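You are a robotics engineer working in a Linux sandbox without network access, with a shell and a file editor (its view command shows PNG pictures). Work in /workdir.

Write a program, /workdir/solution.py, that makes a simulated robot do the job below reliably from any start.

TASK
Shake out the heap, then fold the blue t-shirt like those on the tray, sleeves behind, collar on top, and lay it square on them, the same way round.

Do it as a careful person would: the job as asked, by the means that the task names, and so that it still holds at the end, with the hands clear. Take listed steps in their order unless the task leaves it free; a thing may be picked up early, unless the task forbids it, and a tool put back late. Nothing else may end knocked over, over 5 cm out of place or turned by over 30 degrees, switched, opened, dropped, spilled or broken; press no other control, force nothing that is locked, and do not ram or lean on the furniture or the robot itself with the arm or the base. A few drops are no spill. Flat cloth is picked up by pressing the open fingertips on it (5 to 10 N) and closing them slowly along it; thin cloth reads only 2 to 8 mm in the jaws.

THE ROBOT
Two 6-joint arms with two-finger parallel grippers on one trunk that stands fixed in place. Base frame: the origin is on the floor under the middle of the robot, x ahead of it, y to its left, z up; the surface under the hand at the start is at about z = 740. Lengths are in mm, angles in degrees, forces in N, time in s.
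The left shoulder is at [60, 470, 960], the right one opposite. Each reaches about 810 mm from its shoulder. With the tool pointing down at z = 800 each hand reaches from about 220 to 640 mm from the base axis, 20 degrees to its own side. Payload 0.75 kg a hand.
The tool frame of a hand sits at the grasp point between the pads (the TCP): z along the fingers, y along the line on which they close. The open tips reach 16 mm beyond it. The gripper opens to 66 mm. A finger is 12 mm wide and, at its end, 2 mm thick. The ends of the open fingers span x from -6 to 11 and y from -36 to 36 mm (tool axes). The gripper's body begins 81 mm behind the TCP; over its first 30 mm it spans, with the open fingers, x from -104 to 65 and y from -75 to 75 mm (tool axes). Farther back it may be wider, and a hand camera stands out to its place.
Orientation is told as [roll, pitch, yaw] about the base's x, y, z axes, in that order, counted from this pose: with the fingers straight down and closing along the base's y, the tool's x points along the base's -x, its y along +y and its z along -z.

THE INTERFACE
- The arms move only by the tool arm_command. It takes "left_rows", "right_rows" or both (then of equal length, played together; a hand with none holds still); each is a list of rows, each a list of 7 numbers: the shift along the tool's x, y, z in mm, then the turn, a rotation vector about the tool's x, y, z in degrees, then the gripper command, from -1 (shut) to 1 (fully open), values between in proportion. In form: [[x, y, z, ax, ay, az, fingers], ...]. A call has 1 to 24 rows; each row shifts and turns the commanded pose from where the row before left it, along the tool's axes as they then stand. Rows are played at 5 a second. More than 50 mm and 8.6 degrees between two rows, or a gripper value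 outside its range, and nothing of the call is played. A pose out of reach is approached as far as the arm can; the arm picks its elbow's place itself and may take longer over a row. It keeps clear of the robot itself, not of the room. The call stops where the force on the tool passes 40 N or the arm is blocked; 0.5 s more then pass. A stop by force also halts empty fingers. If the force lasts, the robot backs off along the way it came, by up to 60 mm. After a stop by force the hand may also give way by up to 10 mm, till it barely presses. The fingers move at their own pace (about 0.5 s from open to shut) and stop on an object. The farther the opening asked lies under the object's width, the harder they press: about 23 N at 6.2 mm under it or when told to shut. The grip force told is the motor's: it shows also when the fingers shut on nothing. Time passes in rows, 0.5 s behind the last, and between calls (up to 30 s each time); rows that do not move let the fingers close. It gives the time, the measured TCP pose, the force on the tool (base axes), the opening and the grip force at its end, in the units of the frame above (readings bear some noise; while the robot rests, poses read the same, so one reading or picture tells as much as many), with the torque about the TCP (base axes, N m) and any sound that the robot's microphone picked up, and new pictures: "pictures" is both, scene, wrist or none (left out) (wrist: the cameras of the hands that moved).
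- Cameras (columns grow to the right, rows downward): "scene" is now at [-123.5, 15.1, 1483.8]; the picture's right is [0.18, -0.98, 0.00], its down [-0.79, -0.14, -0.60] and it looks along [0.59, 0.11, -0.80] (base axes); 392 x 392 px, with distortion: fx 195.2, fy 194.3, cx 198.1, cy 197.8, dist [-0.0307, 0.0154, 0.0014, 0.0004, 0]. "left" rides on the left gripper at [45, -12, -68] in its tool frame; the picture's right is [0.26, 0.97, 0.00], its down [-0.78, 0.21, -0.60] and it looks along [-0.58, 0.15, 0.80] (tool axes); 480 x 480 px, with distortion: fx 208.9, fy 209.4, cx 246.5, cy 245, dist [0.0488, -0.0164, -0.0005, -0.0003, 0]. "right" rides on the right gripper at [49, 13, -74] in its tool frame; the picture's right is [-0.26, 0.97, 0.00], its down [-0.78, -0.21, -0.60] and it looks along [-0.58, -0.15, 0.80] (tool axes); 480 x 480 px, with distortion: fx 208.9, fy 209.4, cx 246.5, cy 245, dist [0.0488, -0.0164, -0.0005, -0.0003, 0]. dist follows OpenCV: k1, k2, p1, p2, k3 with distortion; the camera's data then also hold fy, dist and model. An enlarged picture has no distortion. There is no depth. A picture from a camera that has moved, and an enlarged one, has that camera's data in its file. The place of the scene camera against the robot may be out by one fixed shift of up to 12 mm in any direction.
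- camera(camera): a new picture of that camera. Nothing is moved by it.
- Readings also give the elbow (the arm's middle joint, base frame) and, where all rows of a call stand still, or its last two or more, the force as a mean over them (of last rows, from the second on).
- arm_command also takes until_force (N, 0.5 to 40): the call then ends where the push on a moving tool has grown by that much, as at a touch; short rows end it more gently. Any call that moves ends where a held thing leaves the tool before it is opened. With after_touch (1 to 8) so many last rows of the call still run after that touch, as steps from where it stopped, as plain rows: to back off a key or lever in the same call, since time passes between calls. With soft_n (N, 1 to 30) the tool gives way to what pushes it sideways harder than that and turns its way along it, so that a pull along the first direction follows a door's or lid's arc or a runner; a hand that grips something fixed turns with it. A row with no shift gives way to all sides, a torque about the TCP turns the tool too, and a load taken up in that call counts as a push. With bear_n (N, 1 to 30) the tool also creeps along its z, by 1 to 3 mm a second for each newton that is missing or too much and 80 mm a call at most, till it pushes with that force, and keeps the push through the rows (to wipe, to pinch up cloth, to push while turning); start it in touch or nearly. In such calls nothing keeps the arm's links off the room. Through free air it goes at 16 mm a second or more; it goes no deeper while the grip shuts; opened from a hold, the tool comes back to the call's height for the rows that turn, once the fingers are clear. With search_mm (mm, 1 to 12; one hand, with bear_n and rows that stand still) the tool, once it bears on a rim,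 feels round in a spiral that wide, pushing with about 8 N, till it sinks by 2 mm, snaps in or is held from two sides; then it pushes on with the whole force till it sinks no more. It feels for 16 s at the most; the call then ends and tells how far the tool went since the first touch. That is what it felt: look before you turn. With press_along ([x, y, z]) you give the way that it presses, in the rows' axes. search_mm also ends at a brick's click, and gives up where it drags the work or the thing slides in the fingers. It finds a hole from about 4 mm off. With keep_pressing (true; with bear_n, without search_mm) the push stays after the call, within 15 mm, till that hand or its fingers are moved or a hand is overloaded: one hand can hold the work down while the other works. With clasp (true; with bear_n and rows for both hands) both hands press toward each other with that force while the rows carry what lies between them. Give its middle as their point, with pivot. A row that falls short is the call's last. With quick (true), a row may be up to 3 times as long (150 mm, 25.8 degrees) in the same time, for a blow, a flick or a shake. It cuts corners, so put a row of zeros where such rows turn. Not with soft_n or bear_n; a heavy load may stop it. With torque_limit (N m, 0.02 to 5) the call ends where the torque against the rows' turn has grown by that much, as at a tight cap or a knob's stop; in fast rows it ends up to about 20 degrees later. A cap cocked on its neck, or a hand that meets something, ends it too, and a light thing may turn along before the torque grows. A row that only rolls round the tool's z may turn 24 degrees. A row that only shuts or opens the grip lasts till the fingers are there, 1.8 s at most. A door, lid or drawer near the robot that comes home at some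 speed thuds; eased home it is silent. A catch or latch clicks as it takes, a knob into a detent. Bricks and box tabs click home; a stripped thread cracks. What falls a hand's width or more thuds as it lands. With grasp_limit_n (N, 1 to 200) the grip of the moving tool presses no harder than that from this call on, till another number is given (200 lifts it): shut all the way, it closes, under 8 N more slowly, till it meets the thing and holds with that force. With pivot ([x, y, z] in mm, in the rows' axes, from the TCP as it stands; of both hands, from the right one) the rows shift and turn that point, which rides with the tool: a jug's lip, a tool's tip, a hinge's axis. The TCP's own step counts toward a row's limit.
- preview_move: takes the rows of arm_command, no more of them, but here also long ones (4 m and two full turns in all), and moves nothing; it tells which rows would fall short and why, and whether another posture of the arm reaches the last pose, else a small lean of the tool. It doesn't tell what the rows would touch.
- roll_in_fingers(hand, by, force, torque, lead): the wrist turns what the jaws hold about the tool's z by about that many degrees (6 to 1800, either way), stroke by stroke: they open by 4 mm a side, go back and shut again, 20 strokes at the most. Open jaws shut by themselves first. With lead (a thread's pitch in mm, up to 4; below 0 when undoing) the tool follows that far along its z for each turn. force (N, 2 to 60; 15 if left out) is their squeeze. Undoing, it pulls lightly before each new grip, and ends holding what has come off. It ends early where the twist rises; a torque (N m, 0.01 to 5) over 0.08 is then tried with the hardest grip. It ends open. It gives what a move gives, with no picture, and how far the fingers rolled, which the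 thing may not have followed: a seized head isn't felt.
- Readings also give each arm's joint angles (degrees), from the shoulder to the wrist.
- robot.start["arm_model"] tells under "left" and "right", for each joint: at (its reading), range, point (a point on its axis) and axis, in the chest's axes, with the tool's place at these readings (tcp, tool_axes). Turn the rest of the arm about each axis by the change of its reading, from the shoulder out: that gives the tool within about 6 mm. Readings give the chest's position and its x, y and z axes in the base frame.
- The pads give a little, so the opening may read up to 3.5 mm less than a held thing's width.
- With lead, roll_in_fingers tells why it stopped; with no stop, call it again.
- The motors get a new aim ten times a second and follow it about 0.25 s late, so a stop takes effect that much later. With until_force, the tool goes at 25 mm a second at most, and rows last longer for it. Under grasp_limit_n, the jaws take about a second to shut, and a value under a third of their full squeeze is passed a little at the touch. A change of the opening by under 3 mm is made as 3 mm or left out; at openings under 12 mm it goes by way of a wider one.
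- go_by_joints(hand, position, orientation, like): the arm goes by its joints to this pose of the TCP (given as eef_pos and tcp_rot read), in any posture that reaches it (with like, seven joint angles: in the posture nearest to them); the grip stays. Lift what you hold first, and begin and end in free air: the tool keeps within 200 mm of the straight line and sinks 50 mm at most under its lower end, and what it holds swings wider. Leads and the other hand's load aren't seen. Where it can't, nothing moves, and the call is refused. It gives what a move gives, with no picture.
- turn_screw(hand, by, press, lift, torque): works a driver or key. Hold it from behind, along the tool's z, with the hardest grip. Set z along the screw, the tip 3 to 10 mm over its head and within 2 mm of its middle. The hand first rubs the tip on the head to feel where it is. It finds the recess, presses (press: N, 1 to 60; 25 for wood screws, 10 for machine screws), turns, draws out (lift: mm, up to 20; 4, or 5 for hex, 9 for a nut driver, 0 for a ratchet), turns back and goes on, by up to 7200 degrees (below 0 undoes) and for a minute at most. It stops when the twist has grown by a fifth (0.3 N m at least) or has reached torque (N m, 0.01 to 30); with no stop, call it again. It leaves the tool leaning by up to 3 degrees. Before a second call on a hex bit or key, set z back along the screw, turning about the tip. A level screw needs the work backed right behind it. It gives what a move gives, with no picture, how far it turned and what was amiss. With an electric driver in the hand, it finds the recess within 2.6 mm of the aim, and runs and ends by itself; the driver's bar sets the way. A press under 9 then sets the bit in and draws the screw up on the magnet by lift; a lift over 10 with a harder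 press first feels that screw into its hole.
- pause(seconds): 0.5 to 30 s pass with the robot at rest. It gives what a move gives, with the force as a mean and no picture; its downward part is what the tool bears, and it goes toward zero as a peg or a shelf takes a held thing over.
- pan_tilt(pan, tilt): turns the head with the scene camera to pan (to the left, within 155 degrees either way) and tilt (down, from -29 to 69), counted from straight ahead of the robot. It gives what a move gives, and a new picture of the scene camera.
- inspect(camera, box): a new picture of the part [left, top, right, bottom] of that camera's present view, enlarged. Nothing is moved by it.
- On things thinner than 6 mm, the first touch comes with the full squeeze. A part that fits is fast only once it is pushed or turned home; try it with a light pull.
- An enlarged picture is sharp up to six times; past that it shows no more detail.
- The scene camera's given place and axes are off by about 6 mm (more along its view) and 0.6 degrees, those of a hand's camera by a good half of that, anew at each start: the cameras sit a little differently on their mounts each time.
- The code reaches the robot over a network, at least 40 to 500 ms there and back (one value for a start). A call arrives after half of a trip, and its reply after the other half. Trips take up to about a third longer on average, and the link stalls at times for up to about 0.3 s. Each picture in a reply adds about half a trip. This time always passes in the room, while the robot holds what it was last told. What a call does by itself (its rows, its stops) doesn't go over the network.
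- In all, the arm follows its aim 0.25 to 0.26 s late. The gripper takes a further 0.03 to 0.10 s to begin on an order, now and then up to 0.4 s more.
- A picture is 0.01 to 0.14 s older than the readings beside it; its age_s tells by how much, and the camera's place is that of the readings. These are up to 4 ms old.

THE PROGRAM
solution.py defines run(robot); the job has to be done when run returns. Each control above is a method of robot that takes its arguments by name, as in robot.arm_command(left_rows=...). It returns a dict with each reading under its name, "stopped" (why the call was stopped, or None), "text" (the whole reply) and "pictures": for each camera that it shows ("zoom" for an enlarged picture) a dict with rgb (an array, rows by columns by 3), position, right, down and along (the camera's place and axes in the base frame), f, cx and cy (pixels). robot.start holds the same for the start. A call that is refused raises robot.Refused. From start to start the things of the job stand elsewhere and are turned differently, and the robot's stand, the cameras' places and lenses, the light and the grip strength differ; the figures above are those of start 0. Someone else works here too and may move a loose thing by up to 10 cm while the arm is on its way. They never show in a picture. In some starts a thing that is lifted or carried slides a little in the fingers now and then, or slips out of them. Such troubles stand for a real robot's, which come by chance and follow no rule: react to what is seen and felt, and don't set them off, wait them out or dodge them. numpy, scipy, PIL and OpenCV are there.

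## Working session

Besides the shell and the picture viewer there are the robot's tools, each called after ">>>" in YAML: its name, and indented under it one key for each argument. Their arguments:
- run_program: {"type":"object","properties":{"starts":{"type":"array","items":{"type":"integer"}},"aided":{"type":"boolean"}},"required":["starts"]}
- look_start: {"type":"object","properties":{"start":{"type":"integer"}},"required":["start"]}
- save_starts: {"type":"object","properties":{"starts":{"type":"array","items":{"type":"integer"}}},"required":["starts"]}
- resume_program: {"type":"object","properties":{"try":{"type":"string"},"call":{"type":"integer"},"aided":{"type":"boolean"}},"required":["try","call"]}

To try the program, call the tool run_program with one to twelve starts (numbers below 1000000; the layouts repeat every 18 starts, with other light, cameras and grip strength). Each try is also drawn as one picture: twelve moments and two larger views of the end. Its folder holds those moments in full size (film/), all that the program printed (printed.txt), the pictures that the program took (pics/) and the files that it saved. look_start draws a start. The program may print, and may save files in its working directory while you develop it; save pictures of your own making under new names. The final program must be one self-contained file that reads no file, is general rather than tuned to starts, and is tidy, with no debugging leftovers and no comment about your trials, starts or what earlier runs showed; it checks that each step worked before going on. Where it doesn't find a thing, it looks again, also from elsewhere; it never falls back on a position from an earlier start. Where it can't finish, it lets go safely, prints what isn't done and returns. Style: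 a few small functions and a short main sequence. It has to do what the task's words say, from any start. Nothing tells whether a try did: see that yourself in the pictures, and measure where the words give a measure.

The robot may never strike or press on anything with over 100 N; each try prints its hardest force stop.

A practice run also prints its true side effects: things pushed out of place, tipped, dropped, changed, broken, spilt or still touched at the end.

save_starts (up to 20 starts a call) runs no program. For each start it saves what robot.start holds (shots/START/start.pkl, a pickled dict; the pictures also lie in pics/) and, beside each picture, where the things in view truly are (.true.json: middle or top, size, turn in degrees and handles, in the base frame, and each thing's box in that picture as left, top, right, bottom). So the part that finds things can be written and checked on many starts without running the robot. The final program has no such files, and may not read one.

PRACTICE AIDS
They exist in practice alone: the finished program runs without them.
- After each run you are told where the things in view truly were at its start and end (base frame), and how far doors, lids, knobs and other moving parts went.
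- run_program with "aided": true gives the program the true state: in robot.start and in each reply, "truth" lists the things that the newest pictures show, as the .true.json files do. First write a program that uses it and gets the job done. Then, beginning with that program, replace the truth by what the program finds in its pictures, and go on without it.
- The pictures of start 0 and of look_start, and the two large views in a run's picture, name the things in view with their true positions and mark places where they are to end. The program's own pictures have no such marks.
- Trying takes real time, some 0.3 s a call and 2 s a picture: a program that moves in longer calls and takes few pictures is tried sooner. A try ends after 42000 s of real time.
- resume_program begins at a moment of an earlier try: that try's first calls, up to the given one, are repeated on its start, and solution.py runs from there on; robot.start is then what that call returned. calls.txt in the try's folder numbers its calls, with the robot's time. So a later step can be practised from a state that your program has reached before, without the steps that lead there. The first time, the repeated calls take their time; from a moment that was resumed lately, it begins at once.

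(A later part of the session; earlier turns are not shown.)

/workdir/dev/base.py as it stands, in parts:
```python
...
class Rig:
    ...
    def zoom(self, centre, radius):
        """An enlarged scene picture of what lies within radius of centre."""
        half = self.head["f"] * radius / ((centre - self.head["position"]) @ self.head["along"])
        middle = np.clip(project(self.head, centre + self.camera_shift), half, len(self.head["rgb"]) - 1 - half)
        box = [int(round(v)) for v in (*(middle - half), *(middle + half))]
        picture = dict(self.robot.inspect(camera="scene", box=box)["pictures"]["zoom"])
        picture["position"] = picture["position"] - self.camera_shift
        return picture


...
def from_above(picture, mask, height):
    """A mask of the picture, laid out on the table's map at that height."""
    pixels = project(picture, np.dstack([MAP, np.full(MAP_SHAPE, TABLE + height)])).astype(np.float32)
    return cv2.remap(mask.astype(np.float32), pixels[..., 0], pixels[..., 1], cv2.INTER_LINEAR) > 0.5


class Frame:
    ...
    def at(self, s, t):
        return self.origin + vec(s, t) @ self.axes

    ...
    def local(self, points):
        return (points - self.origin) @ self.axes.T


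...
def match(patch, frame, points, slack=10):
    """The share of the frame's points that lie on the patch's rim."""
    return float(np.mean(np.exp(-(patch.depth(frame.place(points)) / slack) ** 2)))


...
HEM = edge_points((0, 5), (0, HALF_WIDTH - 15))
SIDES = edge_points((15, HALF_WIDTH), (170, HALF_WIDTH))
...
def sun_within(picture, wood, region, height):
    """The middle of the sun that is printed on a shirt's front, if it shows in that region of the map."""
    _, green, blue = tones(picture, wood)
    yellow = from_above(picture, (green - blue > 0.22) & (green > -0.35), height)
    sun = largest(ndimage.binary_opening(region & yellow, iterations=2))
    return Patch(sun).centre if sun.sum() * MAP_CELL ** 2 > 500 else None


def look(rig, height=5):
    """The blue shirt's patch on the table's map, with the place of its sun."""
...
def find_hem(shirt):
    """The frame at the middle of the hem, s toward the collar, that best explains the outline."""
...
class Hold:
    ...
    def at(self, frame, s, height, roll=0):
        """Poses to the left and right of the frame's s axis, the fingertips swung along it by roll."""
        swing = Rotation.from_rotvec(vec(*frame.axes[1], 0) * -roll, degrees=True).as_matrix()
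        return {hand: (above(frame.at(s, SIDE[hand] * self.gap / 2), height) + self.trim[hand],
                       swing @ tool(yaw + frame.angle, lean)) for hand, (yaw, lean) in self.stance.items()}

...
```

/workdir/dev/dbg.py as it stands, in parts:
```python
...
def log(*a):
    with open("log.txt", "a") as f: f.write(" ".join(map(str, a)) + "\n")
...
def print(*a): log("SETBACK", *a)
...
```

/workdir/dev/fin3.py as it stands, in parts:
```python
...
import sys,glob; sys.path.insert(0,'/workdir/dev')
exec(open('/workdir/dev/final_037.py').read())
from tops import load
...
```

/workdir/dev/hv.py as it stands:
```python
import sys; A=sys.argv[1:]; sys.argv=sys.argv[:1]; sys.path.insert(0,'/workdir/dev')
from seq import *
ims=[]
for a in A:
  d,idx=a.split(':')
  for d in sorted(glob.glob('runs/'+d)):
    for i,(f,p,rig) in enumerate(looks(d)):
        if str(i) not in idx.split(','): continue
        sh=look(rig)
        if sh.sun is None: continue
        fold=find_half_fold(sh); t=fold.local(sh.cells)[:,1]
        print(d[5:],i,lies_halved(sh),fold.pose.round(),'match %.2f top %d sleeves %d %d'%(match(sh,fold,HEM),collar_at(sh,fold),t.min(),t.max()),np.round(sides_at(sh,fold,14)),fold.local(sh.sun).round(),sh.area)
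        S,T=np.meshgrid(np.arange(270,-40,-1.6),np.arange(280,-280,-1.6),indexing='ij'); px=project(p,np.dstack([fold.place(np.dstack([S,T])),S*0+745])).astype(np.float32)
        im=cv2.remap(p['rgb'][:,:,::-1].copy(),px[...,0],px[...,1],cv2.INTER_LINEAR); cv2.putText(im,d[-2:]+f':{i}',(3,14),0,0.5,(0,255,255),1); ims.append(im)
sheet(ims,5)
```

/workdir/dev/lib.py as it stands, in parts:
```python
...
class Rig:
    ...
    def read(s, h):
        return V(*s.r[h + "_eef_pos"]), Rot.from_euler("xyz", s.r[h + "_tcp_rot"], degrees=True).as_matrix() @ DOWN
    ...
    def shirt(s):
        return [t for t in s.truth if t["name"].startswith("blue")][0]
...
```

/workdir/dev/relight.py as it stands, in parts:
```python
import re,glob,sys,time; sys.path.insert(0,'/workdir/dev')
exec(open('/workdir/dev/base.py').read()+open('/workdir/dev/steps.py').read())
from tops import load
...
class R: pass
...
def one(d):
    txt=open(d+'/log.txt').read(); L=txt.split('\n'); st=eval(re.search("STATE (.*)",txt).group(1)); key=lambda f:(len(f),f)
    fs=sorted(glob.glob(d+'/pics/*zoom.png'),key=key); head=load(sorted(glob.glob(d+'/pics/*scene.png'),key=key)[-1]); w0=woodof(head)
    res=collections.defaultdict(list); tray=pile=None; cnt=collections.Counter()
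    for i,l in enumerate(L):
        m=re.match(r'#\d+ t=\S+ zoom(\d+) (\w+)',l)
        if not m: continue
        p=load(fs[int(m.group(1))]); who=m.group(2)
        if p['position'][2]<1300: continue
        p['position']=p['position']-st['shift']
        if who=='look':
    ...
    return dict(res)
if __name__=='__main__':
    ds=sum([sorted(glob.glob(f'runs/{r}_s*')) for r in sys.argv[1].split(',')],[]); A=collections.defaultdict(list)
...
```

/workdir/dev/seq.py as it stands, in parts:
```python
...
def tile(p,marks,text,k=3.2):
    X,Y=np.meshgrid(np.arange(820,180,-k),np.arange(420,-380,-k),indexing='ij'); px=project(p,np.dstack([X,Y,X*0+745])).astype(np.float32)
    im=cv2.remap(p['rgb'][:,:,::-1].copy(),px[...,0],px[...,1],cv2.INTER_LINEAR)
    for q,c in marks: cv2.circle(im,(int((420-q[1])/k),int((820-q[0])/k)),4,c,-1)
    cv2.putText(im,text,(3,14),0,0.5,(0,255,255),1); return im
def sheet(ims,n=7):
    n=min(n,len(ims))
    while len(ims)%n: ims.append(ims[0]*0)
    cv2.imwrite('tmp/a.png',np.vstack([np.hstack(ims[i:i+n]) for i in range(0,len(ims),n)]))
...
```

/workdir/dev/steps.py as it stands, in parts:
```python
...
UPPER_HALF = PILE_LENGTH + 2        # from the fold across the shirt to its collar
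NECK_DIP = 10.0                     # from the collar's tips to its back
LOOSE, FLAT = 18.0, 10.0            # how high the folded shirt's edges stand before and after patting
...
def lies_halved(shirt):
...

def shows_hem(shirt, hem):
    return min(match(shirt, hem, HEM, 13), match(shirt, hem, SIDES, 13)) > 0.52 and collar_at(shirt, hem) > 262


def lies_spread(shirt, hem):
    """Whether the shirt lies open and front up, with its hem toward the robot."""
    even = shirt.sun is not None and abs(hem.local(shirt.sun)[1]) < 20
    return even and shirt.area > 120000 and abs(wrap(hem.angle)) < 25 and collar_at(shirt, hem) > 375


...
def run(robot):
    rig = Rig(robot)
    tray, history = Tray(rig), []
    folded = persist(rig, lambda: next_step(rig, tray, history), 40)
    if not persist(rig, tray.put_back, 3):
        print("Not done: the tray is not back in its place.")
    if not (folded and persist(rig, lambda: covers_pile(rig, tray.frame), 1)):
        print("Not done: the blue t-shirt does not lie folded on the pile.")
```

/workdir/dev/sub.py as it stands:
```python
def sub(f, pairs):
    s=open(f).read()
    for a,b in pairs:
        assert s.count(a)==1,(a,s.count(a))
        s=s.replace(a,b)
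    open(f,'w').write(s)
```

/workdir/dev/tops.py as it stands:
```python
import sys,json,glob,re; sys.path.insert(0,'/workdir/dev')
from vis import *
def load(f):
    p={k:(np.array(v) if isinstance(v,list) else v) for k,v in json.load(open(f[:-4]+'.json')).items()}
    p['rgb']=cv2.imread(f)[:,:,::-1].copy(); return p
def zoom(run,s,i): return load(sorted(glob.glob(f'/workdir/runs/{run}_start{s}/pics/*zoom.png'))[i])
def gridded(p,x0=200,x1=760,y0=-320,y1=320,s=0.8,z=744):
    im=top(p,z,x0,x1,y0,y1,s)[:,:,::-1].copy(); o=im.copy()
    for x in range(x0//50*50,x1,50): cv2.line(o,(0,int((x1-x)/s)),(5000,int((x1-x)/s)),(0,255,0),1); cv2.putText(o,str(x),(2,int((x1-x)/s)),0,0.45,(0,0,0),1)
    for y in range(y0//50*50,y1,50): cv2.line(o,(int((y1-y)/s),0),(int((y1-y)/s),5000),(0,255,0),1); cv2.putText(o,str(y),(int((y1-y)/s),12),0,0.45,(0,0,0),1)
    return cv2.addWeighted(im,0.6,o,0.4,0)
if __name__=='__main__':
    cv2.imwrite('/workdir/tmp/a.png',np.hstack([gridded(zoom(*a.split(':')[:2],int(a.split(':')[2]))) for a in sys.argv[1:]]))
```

View /workdir/tmp/a.png

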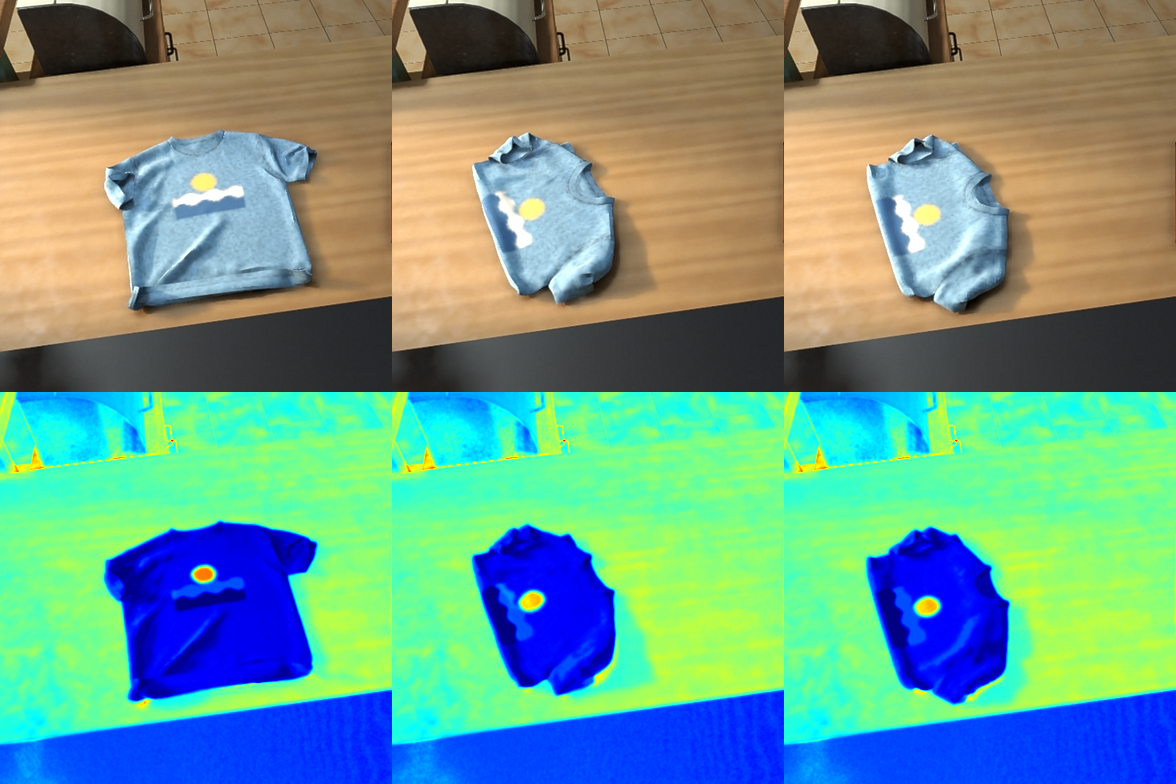

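```bash
cd /workdir && python3 - <<'EOF'
import sys; sys.path.insert(0,'dev')
from sub import sub
sub('dev/base.py',[('''    yellow = from_above(picture, (green - blue > 0.22) & (green > -0.35), height)''',
'''    washed_out = picture["rgb"][..., 1] > 240
    yellow = from_above(picture, (green - blue > np.where(washed_out, 0.06, 0.22)) & (green > -0.35), height)''')])
EOF
cat > dev/hemstat.py <<'EOF'
import sys; A=sys.argv[1:]; sys.argv=sys.argv[:1]; sys.path.insert(0,'/workdir/dev')
from seq import *
import re,pickle
from multiprocessing import Pool
def one(d):
    txt=open(d+'/log.txt').read(); m=re.search("STATE (.*)",txt)
    if not m: return []
    st=eval(m.group(1)); fs=sorted(glob.glob(d+'/pics/*zoom.png'),key=lambda f:(len(f),f)); out=[]
    for z,own,op in re.findall(r'zoom(\d+) look own (\[\[.*?\]\]) neck .*? open (\S+)',txt)[1:]:
        p=load(fs[int(z)]); p['position']=p['position']-st['shift']; rig=R(); rig.wood=np.array(st['wood']); rig.zoom=lambda *a:p
        try: sh=look(rig)
        except Setback: continue
        if lies_halved(sh): out.append((d[5:]+':'+z,'halved',None)); continue
        own=np.array(eval(own))[:2,:2]; hem=find_hem(sh); right=np.linalg.norm(own.mean(0)-hem.origin)<55; wide=np.linalg.norm(own[0]-own[1])>250
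        kind=('spread' if lies_spread(sh,hem) else 'hem')+('' if right else '_WRONG') if shows_hem(sh,hem) else ('missed' if wide else 'none')+('_right' if right else '')
        txt='%s %.2f %.2f %s'%(d[5:8]+d[14:]+':'+z,match(sh,hem,HEM,13),match(sh,hem,SIDES,13),'' if sh.sun is None else hem.local(sh.sun).astype(int))
        im=tile(p,[(own[0],(0,0,255)),(own[1],(0,0,255)),(hem.at(0,160),(0,255,0)),(hem.at(0,-160),(0,255,0))],''); cv2.putText(im,txt,(2,12),0,0.42,(0,255,255),1)
        out.append((d[5:]+':'+z,kind,im))
    return out
if __name__=='__main__':
    import collections,os
    ds=[d for d in sorted(glob.glob('runs/0*')) if d[5:8] in ('017','019','026','028','035','043') and os.path.exists(d+'/log.txt')]
    res=sum(Pool(6).map(one,ds),[]); pickle.dump(res,open('tmp/hem.pkl','wb'))
    print(collections.Counter(r[1] for r in res))
    sheet([r[2] for r in res if r[1] in A][:35])
EOF
rm -f tmp/a.png; python3 dev/hv.py 043_start283:3,6,12,28; python3 dev/relight.py 035 | grep "look"; python3 dev/hemstat.py hem_WRONG spread_WRONG missed_right
```

```text
043_start283 3 True [438. 231. -72.] match 0.93 top 232 sleeves -214 211 [-168.  168.] [81.  1.] 78104.0
043_start283 6 True [428. 230. -73.] match 0.96 top 229 sleeves -216 205 [-159.  169.] [85. -3.] 78012.0
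043_start283 12 True [429. 229. -72.] match 0.97 top 228 sleeves -205 209 [-168.  168.] [82. -1.] 78348.0
043_start283 28 True [433. 231. -72.] match 0.96 top 228 sleeves -206 220 [-169.  169.] [81. -1.] 79264.0
('look', 'bright') 61 median 1.2 309@54:4 4@65:2 4@64:2 3@64:8 3@64:26 3@59:2
('look', 'coldbr') 61 median 0.4 309@54:4 3@64:2 2@58:2 2@64:8 2@64:26 2@55:6
('look', 'dark') 61 median 0.2 1@58:2 0@63:2 0@61:2 0@64:8 0@59:8 0@64:2
('look', 'warm') 61 median 0.2 1@58:2 1@65:2 1@65:25 1@65:8 1@64:8 1@65:6
('look_at_pile', 'bright') 40 median 1.5 5@65:26 3@60:54 2@54:19 2@65:28 2@62:27 2@57:22
('look_at_pile', 'coldbr') 40 median 1.2 3@65:26 2@54:19 2@57:20 2@57:22 2@62:27 2@54:25
('look_at_pile', 'dark') 40 median 0.2 2@62:27 1@64:29 1@63:25 1@63:21 1@58:41 1@58:39
('look_at_pile', 'warm') 40 median 0.5 2@62:27 1@62:21 1@65:28 1@65:30 1@64:29 1@63:25
Counter({'halved': 146, 'none': 116, 'hem': 98, 'spread': 76, 'missed': 24, 'hem_WRONG': 23, 'none_right': 12, 'missed_right': 2})
```

View /workdir/tmp/a.png

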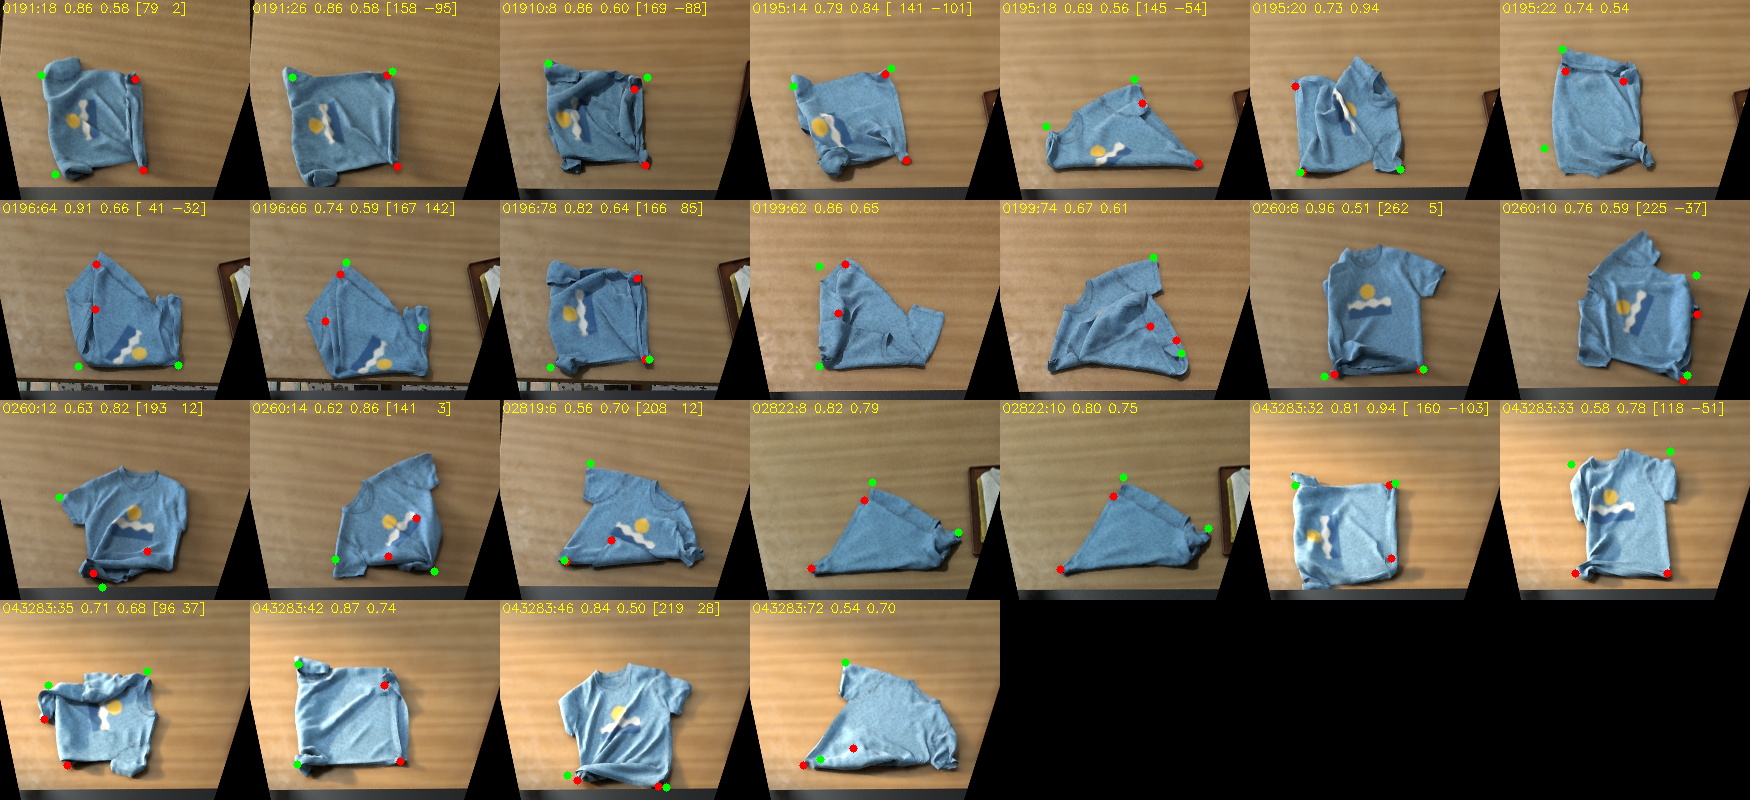

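```bash
cd /workdir && python3 - <<'EOF'
import sys; sys.path.insert(0,'dev')
from sub import sub
sub('dev/steps.py',[('''def shows_hem(shirt, hem):
    return''','''def shows_hem(shirt, hem):
    if shirt.sun is not None and np.linalg.norm(shirt.sun - hem.at(HEM_TO_SUN, 0)) > 70:
        return False
    return'''),
('''NECK_DIP = 10.0 ''','''HEM_TO_SUN = 270.0
NECK_DIP = 10.0 ''')])
EOF
python3 dev/hemstat.py hem_WRONG spread_WRONG missed_right; sed -i "s#open('/workdir/dev/final_037.py').read()#open('/workdir/dev/base.py').read()+open('/workdir/dev/steps.py').read()#" dev/fin3.py; rm -f tmp/a.png; python3 - <<'EOF'
import glob,cv2,numpy as np
ims=[]
for d in sorted(glob.glob('/workdir/runs/043_start*')):
    im=cv2.imread(sorted(glob.glob(d+'/pics/*zoom.png'),key=lambda f:(len(f),f))[-1])[50:370,10:390].copy(); cv2.putText(im,d.split('start')[1],(4,16),0,0.6,(0,255,255),2); ims.append(im)
cv2.imwrite('/workdir/tmp/a.png',np.vstack([np.hstack(ims[i:i+4]) for i in (0,4,8)]))
EOF
```

```text
Counter({'halved': 146, 'none': 123, 'hem': 98, 'spread': 76, 'missed': 30, 'none_right': 12, 'hem_WRONG': 10, 'missed_right': 2})
```

View /workdir/tmp/a.png

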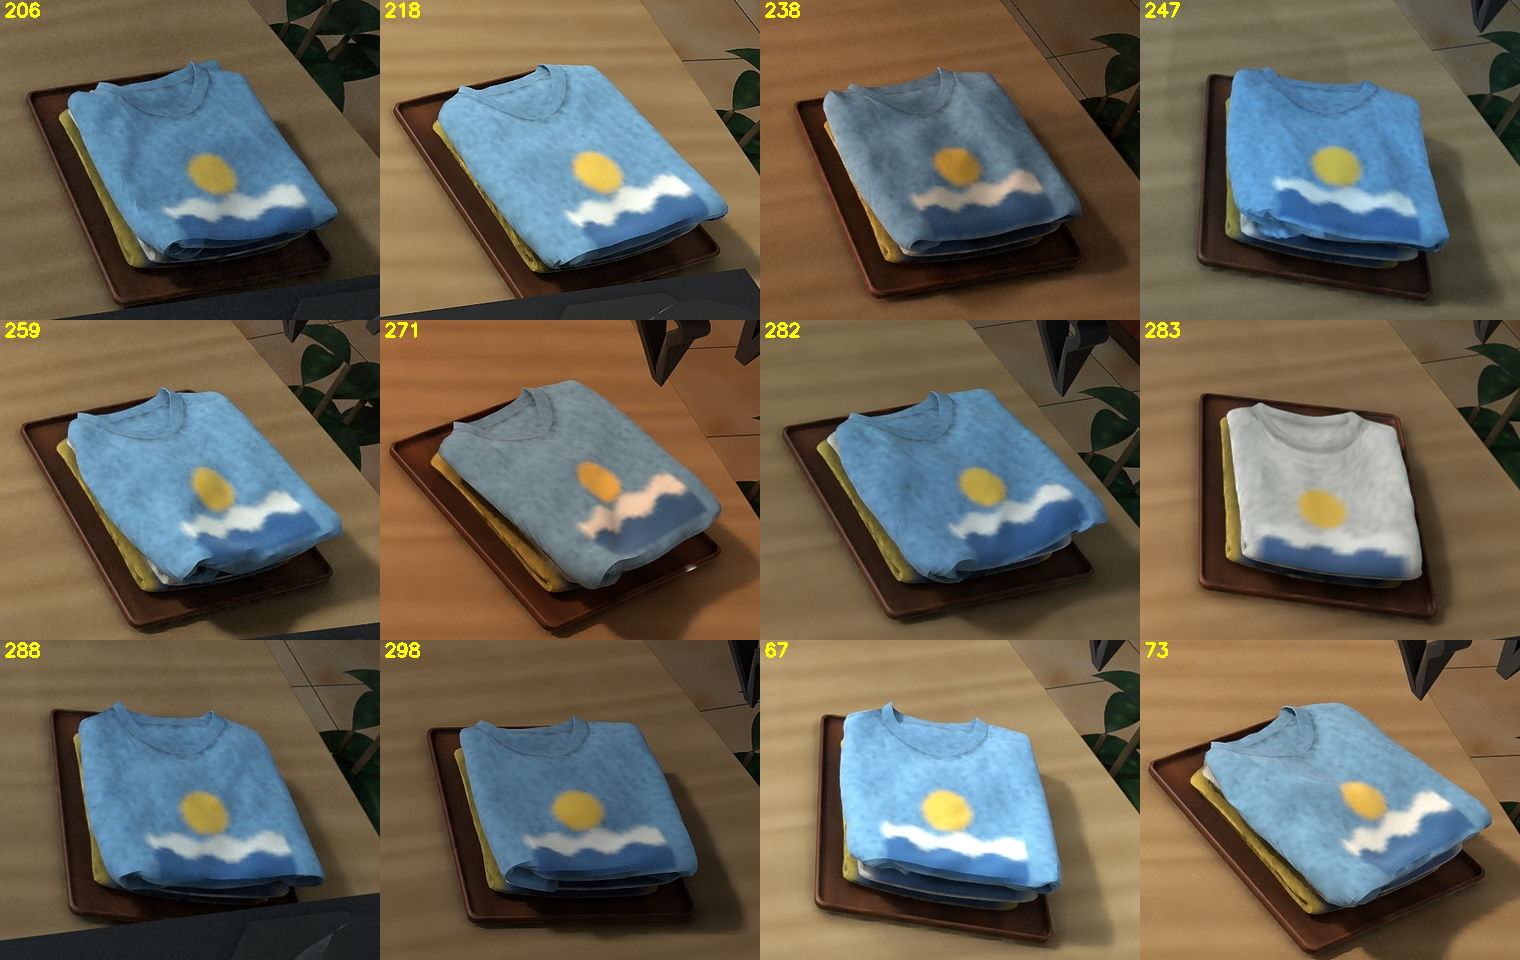

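```bash
cd /workdir && sed -i 's/next_step(rig, tray, history), 40)/next_step(rig, tray, history), 50)/' dev/steps.py && cat dev/base.py dev/steps.py > solution.py && cp solution.py dev/final_044.py && cp dev/base.py dev/base_044.py && cp dev/steps.py dev/steps_044.py && python3 -c "import solution"; grep -n "open(\|log(" solution.py
```

```text
237:    return np.moveaxis(np.log((cv2.GaussianBlur(picture["rgb"].astype(np.float32), (0, 0), 0.8) + 4) / (wood + 4)), 2, 0)
463:    redness = ndimage.uniform_filter1d(np.log(colours.mean(1) + 4) @ (1, -1.5, 0.5), 3)
```

>>> run_program:
  starts: [283,78,79,80,81,82,83,84,85,86,87,88]

```text
start 283: the program ran to its end; ended at 238 s after 131 calls; force stops 0; side effects: none; picture: runs/044_start283/film.png
truly, at the start (base frame, mm): blue t-shirt middle [383.0, 5.0, 774.0], its own corners (two of the hem, then the upper outer ends) [[305.0, -15.0, 741.0], [374.0, 7.0, 741.0], [447.0, -84.0, 741.0], [316.0, 71.0, 741.0]], the middle of its top edge [473.0, -3.0, 748.0], 20% lying open
truly, at the end (base frame, mm): blue t-shirt middle [395.0, -446.0, 796.0], its own corners (two of the hem, then the upper outer ends) [[501.0, -427.0, 788.0], [467.0, -489.0, 789.0], [428.0, -451.0, 795.0], [398.0, -469.0, 792.0]], the middle of its top edge [510.0, -464.0, 788.0], 31% lying open; folded white t-shirt middle [408.0, -445.0, 776.0], turned -107.0 degrees; folded yellow t-shirt middle [417.0, -442.0, 755.0], turned -110.0 degrees; linen tray middle [414.0, -442.0, 746.0], turned -108.0 degrees

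start 78: the program ran to its end; ended at 268 s after 169 calls; force stops 0; side effects: none; picture: runs/044_start78/film.png
truly, at the start (base frame, mm): blue t-shirt middle [496.0, 59.0, 774.0], its own corners (two of the hem, then the upper outer ends) [[418.0, 42.0, 741.0], [487.0, 62.0, 741.0], [555.0, -33.0, 741.0], [433.0, 128.0, 741.0]], the middle of its top edge [586.0, 47.0, 748.0], 20% lying open; folded white t-shirt middle [500.0, -411.0, 776.0], turned -78.0 degrees; folded yellow t-shirt middle [511.0, -399.0, 755.0], turned -81.0 degrees; linen tray middle [504.0, -405.0, 746.0], turned -79.0 degrees
truly, at the end (base frame, mm): blue t-shirt middle [480.0, -412.0, 796.0], its own corners (two of the hem, then the upper outer ends) [[558.0, -401.0, 788.0], [578.0, -434.0, 788.0], [487.0, -379.0, 795.0], [491.0, -438.0, 788.0]], the middle of its top edge [595.0, -386.0, 790.0], 30% lying open; folded white t-shirt middle [494.0, -412.0, 776.0], turned -78.0 degrees; folded yellow t-shirt middle [505.0, -400.0, 755.0], turned -81.0 degrees; linen tray middle [498.0, -407.0, 746.0], turned -80.0 degrees

start 79: the program ran to its end; ended at 251 s after 129 calls; force stops 0; side effects: none; picture: runs/044_start79/film.png
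truly, at the start (base frame, mm): blue t-shirt middle [368.0, 77.0, 774.0], its own corners (two of the hem, then the upper outer ends) [[288.0, 75.0, 741.0], [360.0, 81.0, 741.0], [409.0, -25.0, 741.0], [318.0, 157.0, 741.0]], the middle of its top edge [454.0, 48.0, 748.0], 20% lying open; folded white t-shirt middle [385.0, -469.0, 776.0], turned -82.0 degrees; folded yellow t-shirt middle [395.0, -464.0, 755.0], turned -85.0 degrees; linen tray middle [390.0, -464.0, 746.0], turned -83.0 degrees
truly, at the end (base frame, mm): blue t-shirt middle [372.0, -470.0, 797.0], its own corners (two of the hem, then the upper outer ends) [[460.0, -441.0, 788.0], [450.0, -502.0, 791.0], [396.0, -431.0, 797.0], [383.0, -487.0, 788.0]], the middle of its top edge [490.0, -460.0, 788.0], 30% lying open; folded white t-shirt middle [385.0, -469.0, 776.0], turned -81.0 degrees; folded yellow t-shirt middle [395.0, -463.0, 755.0], turned -84.0 degrees; linen tray middle [390.0, -464.0, 746.0], turned -83.0 degrees

start 80: the program ran to its end; ended at 294 s after 136 calls; force stops 0; side effects: none; picture: runs/044_start80/film.png
truly, at the start (base frame, mm): blue t-shirt middle [412.0, 107.0, 774.0], its own corners (two of the hem, then the upper outer ends) [[345.0, 62.0, 741.0], [403.0, 106.0, 741.0], [501.0, 42.0, 741.0], [327.0, 148.0, 741.0]], the middle of its top edge [500.0, 128.0, 748.0], 20% lying open; folded white t-shirt middle [360.0, -421.0, 776.0], turned -86.0 degrees; folded yellow t-shirt middle [370.0, -419.0, 755.0], turned -89.0 degrees; linen tray middle [365.0, -416.0, 746.0], turned -88.0 degrees
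truly, at the end (base frame, mm): blue t-shirt middle [346.0, -426.0, 796.0], its own corners (two of the hem, then the upper outer ends) [[428.0, -417.0, 788.0], [457.0, -458.0, 790.0], [360.0, -401.0, 799.0], [344.0, -444.0, 791.0]], the middle of its top edge [460.0, -417.0, 792.0], 30% lying open; folded white t-shirt middle [358.0, -423.0, 776.0], turned -86.0 degrees; folded yellow t-shirt middle [367.0, -421.0, 755.0], turned -88.0 degrees; linen tray middle [363.0, -418.0, 746.0], turned -87.0 degrees

start 81: the program ran to its end; ended at 272 s after 129 calls; force stops 0; side effects: none; picture: runs/044_start81/film.png
truly, at the start (base frame, mm): blue t-shirt middle [386.0, -59.0, 774.0], its own corners (two of the hem, then the upper outer ends) [[306.0, -57.0, 741.0], [378.0, -55.0, 741.0], [422.0, -163.0, 741.0], [341.0, 23.0, 741.0]], the middle of its top edge [470.0, -93.0, 748.0], 20% lying open; folded white t-shirt middle [351.0, -532.0, 776.0], turned -71.0 degrees
truly, at the end (base frame, mm): blue t-shirt middle [338.0, -539.0, 797.0], its own corners (two of the hem, then the upper outer ends) [[418.0, -493.0, 788.0], [429.0, -526.0, 788.0], [333.0, -499.0, 805.0], [351.0, -550.0, 792.0]], the middle of its top edge [445.0, -494.0, 788.0], 29% lying open; folded white t-shirt middle [350.0, -532.0, 776.0], turned -70.0 degrees; folded yellow t-shirt middle [358.0, -522.0, 755.0], turned -72.0 degrees; linen tray middle [352.0, -526.0, 746.0], turned -71.0 degrees

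start 82: the program ran to its end; ended at 251 s after 153 calls; force stops 0; side effects: none; picture: runs/044_start82/film.png
truly, at the start (base frame, mm): blue t-shirt middle [455.0, 83.0, 774.0], its own corners (two of the hem, then the upper outer ends) [[379.0, 59.0, 741.0], [447.0, 85.0, 741.0], [523.0, -4.0, 741.0], [386.0, 146.0, 741.0]], the middle of its top edge [546.0, 78.0, 748.0], 20% lying open; folded white t-shirt middle [463.0, -448.0, 776.0], turned -98.0 degrees; folded yellow t-shirt middle [473.0, -449.0, 755.0], turned -101.0 degrees; linen tray middle [469.0, -444.0, 746.0], turned -100.0 degrees
truly, at the end (base frame, mm): blue t-shirt middle [428.0, -436.0, 796.0], its own corners (two of the hem, then the upper outer ends) [[510.0, -434.0, 788.0], [490.0, -488.0, 791.0], [462.0, -398.0, 796.0], [452.0, -458.0, 793.0]], the middle of its top edge [548.0, -464.0, 788.0], 31% lying open; folded white t-shirt middle [443.0, -441.0, 776.0], turned -95.0 degrees; folded yellow t-shirt middle [453.0, -443.0, 755.0], turned -98.0 degrees; linen tray middle [448.0, -437.0, 746.0], turned -97.0 degrees

start 83: the program ran to its end; ended at 295 s after 166 calls; force stops 0; side effects: none; picture: runs/044_start83/film.png
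truly, at the start (base frame, mm): blue t-shirt middle [424.0, -12.0, 774.0], its own corners (two of the hem, then the upper outer ends) [[359.0, -58.0, 741.0], [415.0, -13.0, 741.0], [515.0, -74.0, 741.0], [339.0, 27.0, 741.0]], the middle of its top edge [512.0, 11.0, 748.0], 20% lying open
truly, at the end (base frame, mm): blue t-shirt middle [423.0, -561.0, 796.0], its own corners (two of the hem, then the upper outer ends) [[505.0, -538.0, 788.0], [498.0, -608.0, 793.0], [450.0, -530.0, 796.0], [432.0, -569.0, 792.0]], the middle of its top edge [544.0, -556.0, 788.0], 31% lying open; folded white t-shirt middle [442.0, -560.0, 776.0], turned -91.0 degrees; folded yellow t-shirt middle [452.0, -563.0, 755.0], turned -94.0 degrees; linen tray middle [448.0, -555.0, 746.0], turned -93.0 degrees

start 84: the program ran to its end; ended at 291 s after 153 calls; force stops 0; side effects: none; picture: runs/044_start84/film.png
truly, at the start (base frame, mm): blue t-shirt middle [325.0, -31.0, 774.0], its own corners (two of the hem, then the upper outer ends) [[245.0, -35.0, 741.0], [317.0, -27.0, 741.0], [369.0, -132.0, 741.0], [274.0, 47.0, 741.0]], the middle of its top edge [412.0, -58.0, 748.0], 20% lying open; folded white t-shirt middle [465.0, -514.0, 776.0], turned -87.0 degrees; folded yellow t-shirt middle [475.0, -511.0, 755.0], turned -89.0 degrees; linen tray middle [470.0, -510.0, 746.0], turned -88.0 degrees
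truly, at the end (base frame, mm): blue t-shirt middle [429.0, -509.0, 797.0], its own corners (two of the hem, then the upper outer ends) [[498.0, -493.0, 788.0], [511.0, -552.0, 798.0], [463.0, -488.0, 804.0], [433.0, -530.0, 788.0]], the middle of its top edge [548.0, -483.0, 788.0], 31% lying open; folded white t-shirt middle [448.0, -502.0, 776.0], turned -83.0 degrees; folded yellow t-shirt middle [458.0, -496.0, 755.0], turned -86.0 degrees; linen tray middle [452.0, -497.0, 746.0], turned -84.0 degrees

start 85: the program ran to its end; ended at 247 s after 132 calls; force stops 0; side effects: none; picture: runs/044_start85/film.png
truly, at the start (base frame, mm): blue t-shirt middle [383.0, 5.0, 774.0], its own corners (two of the hem, then the upper outer ends) [[305.0, -15.0, 741.0], [374.0, 7.0, 741.0], [447.0, -84.0, 741.0], [316.0, 71.0, 741.0]], the middle of its top edge [473.0, -3.0, 748.0], 20% lying open; folded white t-shirt middle [401.0, -447.0, 776.0], turned -107.0 degrees
truly, at the end (base frame, mm): blue t-shirt middle [393.0, -446.0, 796.0], its own corners (two of the hem, then the upper outer ends) [[491.0, -452.0, 788.0], [463.0, -504.0, 788.0], [422.0, -443.0, 793.0], [386.0, -460.0, 792.0]], the middle of its top edge [504.0, -469.0, 791.0], 30% lying open; folded white t-shirt middle [409.0, -444.0, 776.0], turned -108.0 degrees; folded yellow t-shirt middle [418.0, -441.0, 755.0], turned -110.0 degrees; linen tray middle [415.0, -442.0, 746.0], turned -109.0 degrees

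start 86: the program ran to its end; ended at 266 s after 140 calls; force stops 0; side effects: none; picture: runs/044_start86/film.png
truly, at the start (base frame, mm): blue t-shirt middle [406.0, 88.0, 774.0], its own corners (two of the hem, then the upper outer ends) [[326.0, 77.0, 741.0], [397.0, 91.0, 741.0], [458.0, -8.0, 741.0], [348.0, 162.0, 741.0]], the middle of its top edge [494.0, 69.0, 748.0], 20% lying open; folded white t-shirt middle [355.0, -390.0, 776.0], turned -73.0 degrees
truly, at the end (base frame, mm): blue t-shirt middle [346.0, -398.0, 796.0], its own corners (two of the hem, then the upper outer ends) [[415.0, -358.0, 788.0], [442.0, -415.0, 794.0], [367.0, -355.0, 796.0], [364.0, -402.0, 791.0]], the middle of its top edge [456.0, -356.0, 788.0], 31% lying open; folded white t-shirt middle [354.0, -393.0, 776.0], turned -72.0 degrees; folded yellow t-shirt middle [363.0, -381.0, 755.0], turned -74.0 degrees; linen tray middle [358.0, -387.0, 746.0], turned -73.0 degrees

start 87: the program ran to its end; ended at 215 s after 125 calls; force stops 0; side effects: none; picture: runs/044_start87/film.png
truly, at the start (base frame, mm): blue t-shirt middle [492.0, 83.0, 774.0], its own corners (two of the hem, then the upper outer ends) [[413.0, 68.0, 741.0], [484.0, 85.0, 741.0], [549.0, -11.0, 741.0], [431.0, 153.0, 741.0]], the middle of its top edge [582.0, 67.0, 748.0], 20% lying open
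truly, at the end (base frame, mm): blue t-shirt middle [417.0, -460.0, 797.0], its own corners (two of the hem, then the upper outer ends) [[502.0, -453.0, 788.0], [510.0, -492.0, 792.0], [428.0, -417.0, 797.0], [432.0, -475.0, 792.0]], the middle of its top edge [530.0, -459.0, 790.0], 29% lying open; folded white t-shirt middle [431.0, -458.0, 776.0], turned -88.0 degrees; folded yellow t-shirt middle [444.0, -449.0, 755.0], turned -91.0 degrees; linen tray middle [436.0, -454.0, 746.0], turned -90.0 degrees

start 88: the program ran to its end; ended at 261 s after 147 calls; force stops 0; side effects: none; picture: runs/044_start88/film.png
truly, at the start (base frame, mm): blue t-shirt middle [446.0, 97.0, 774.0], its own corners (two of the hem, then the upper outer ends) [[367.0, 106.0, 741.0], [439.0, 102.0, 741.0], [473.0, -10.0, 741.0], [409.0, 183.0, 741.0]], the middle of its top edge [527.0, 56.0, 748.0], 20% lying open; folded white t-shirt middle [433.0, -373.0, 776.0], turned -65.0 degrees; folded yellow t-shirt middle [440.0, -369.0, 755.0], turned -67.0 degrees; linen tray middle [436.0, -367.0, 746.0], turned -66.0 degrees
truly, at the end (base frame, mm): blue t-shirt middle [421.0, -377.0, 797.0], its own corners (two of the hem, then the upper outer ends) [[491.0, -350.0, 788.0], [508.0, -390.0, 794.0], [434.0, -329.0, 803.0], [434.0, -389.0, 794.0]], the middle of its top edge [532.0, -332.0, 788.0], 30% lying open; folded white t-shirt middle [430.0, -373.0, 776.0], turned -67.0 degrees; folded yellow t-shirt middle [438.0, -368.0, 755.0], turned -69.0 degrees; linen tray middle [433.0, -367.0, 746.0], turned -68.0 degrees
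```

```bash
cd /workdir; R=$(ls runs | tail -1 | cut -c1-3); echo $R; rm -f tmp/a.png; python3 dev/fin3.py $R
```

```text
044
78 lays 2 fold -113 (L-107 R-108) tips 116 | right -93 left 103 | size 230x197 | sun 8 | 
79 lays 1 fold -112 (L-105 R-112) tips 112 | right -95 left 99 | size 225x195 | sun 7 | 
80 lays 2 fold -112 (L-108 R-112) tips 121 | right -103 left 97 | size 233x200 | sun -1 | 
81 lays 1 fold -112 (L-102 R-108) tips 114 | right -104 left 94 | size 227x199 | sun 0 | 
82 lays 2 fold -123 (L-98 R-121) tips 113 | right -95 left 106 | size 236x201 | sun 5 | 
83 lays 3 fold -121 (L-120 R-109) tips 113 | right -103 left 98 | size 234x201 | sun 0 | 
84 lays 2 fold -123 (L-116 R-113) tips 115 | right -106 left 95 | size 238x202 | sun 5 | 
85 lays 2 fold -114 (L-113 R-111) tips 117 | right -105 left 96 | size 231x201 | sun 6 | 
86 lays 2 fold -113 (L-107 R-111) tips 117 | right -102 left 97 | size 230x199 | sun 2 | 
87 lays 1 fold -113 (L-107 R-110) tips 112 | right -98 left 94 | size 225x192 | sun 7 | 
88 lays 3 fold -112 (L-100 R-111) tips 122 | right -96 left 95 | size 234x192 | sun 4 | 
283 lays 2 fold -113 (L-106 R-108) tips 117 | right -105 left 99 | size 230x204 | sun 4 | 
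```

View /workdir/tmp/a.png

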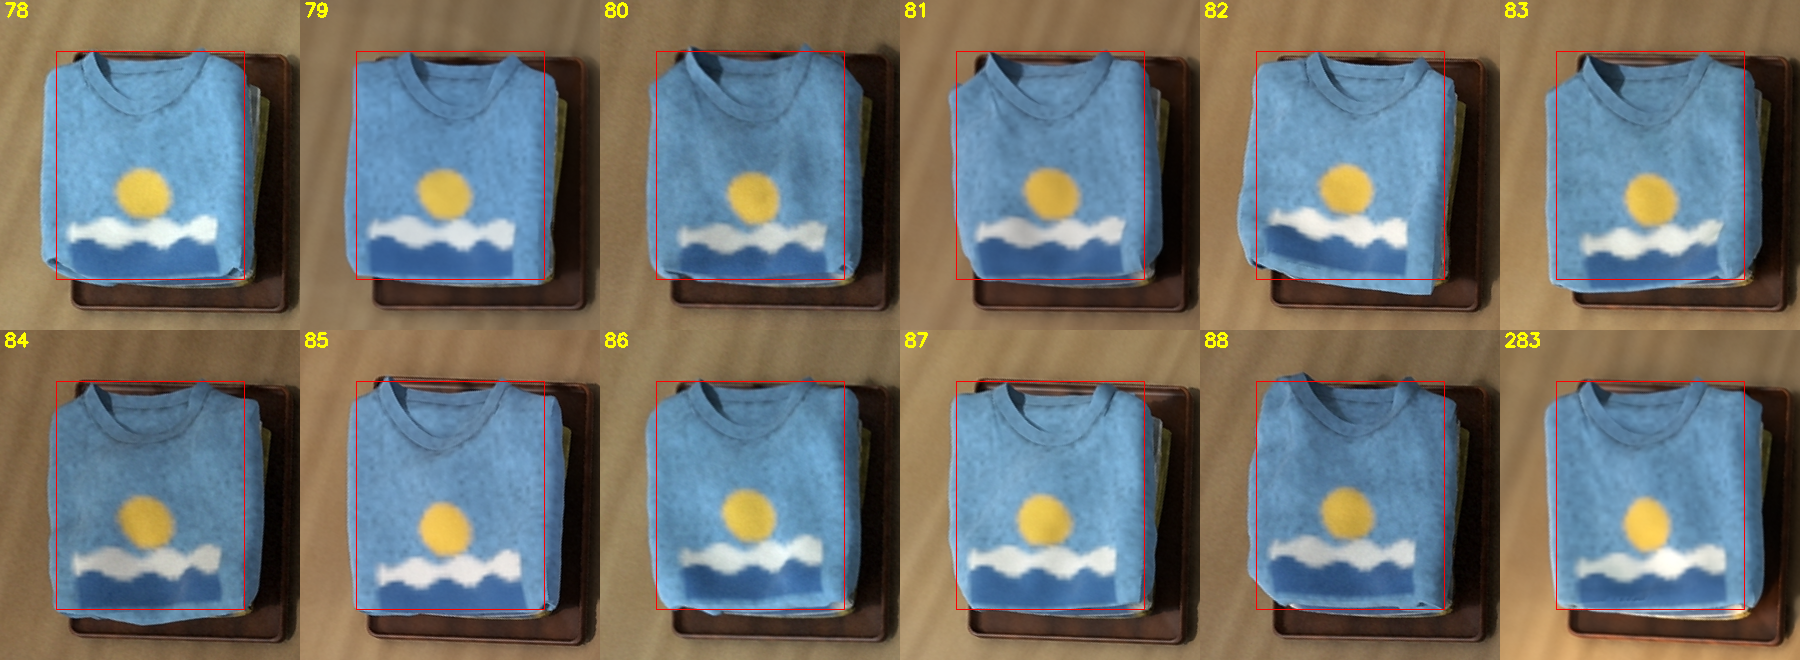

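```bash
cd /workdir; cmp solution.py dev/final_044.py
```

```text
(no output)
```

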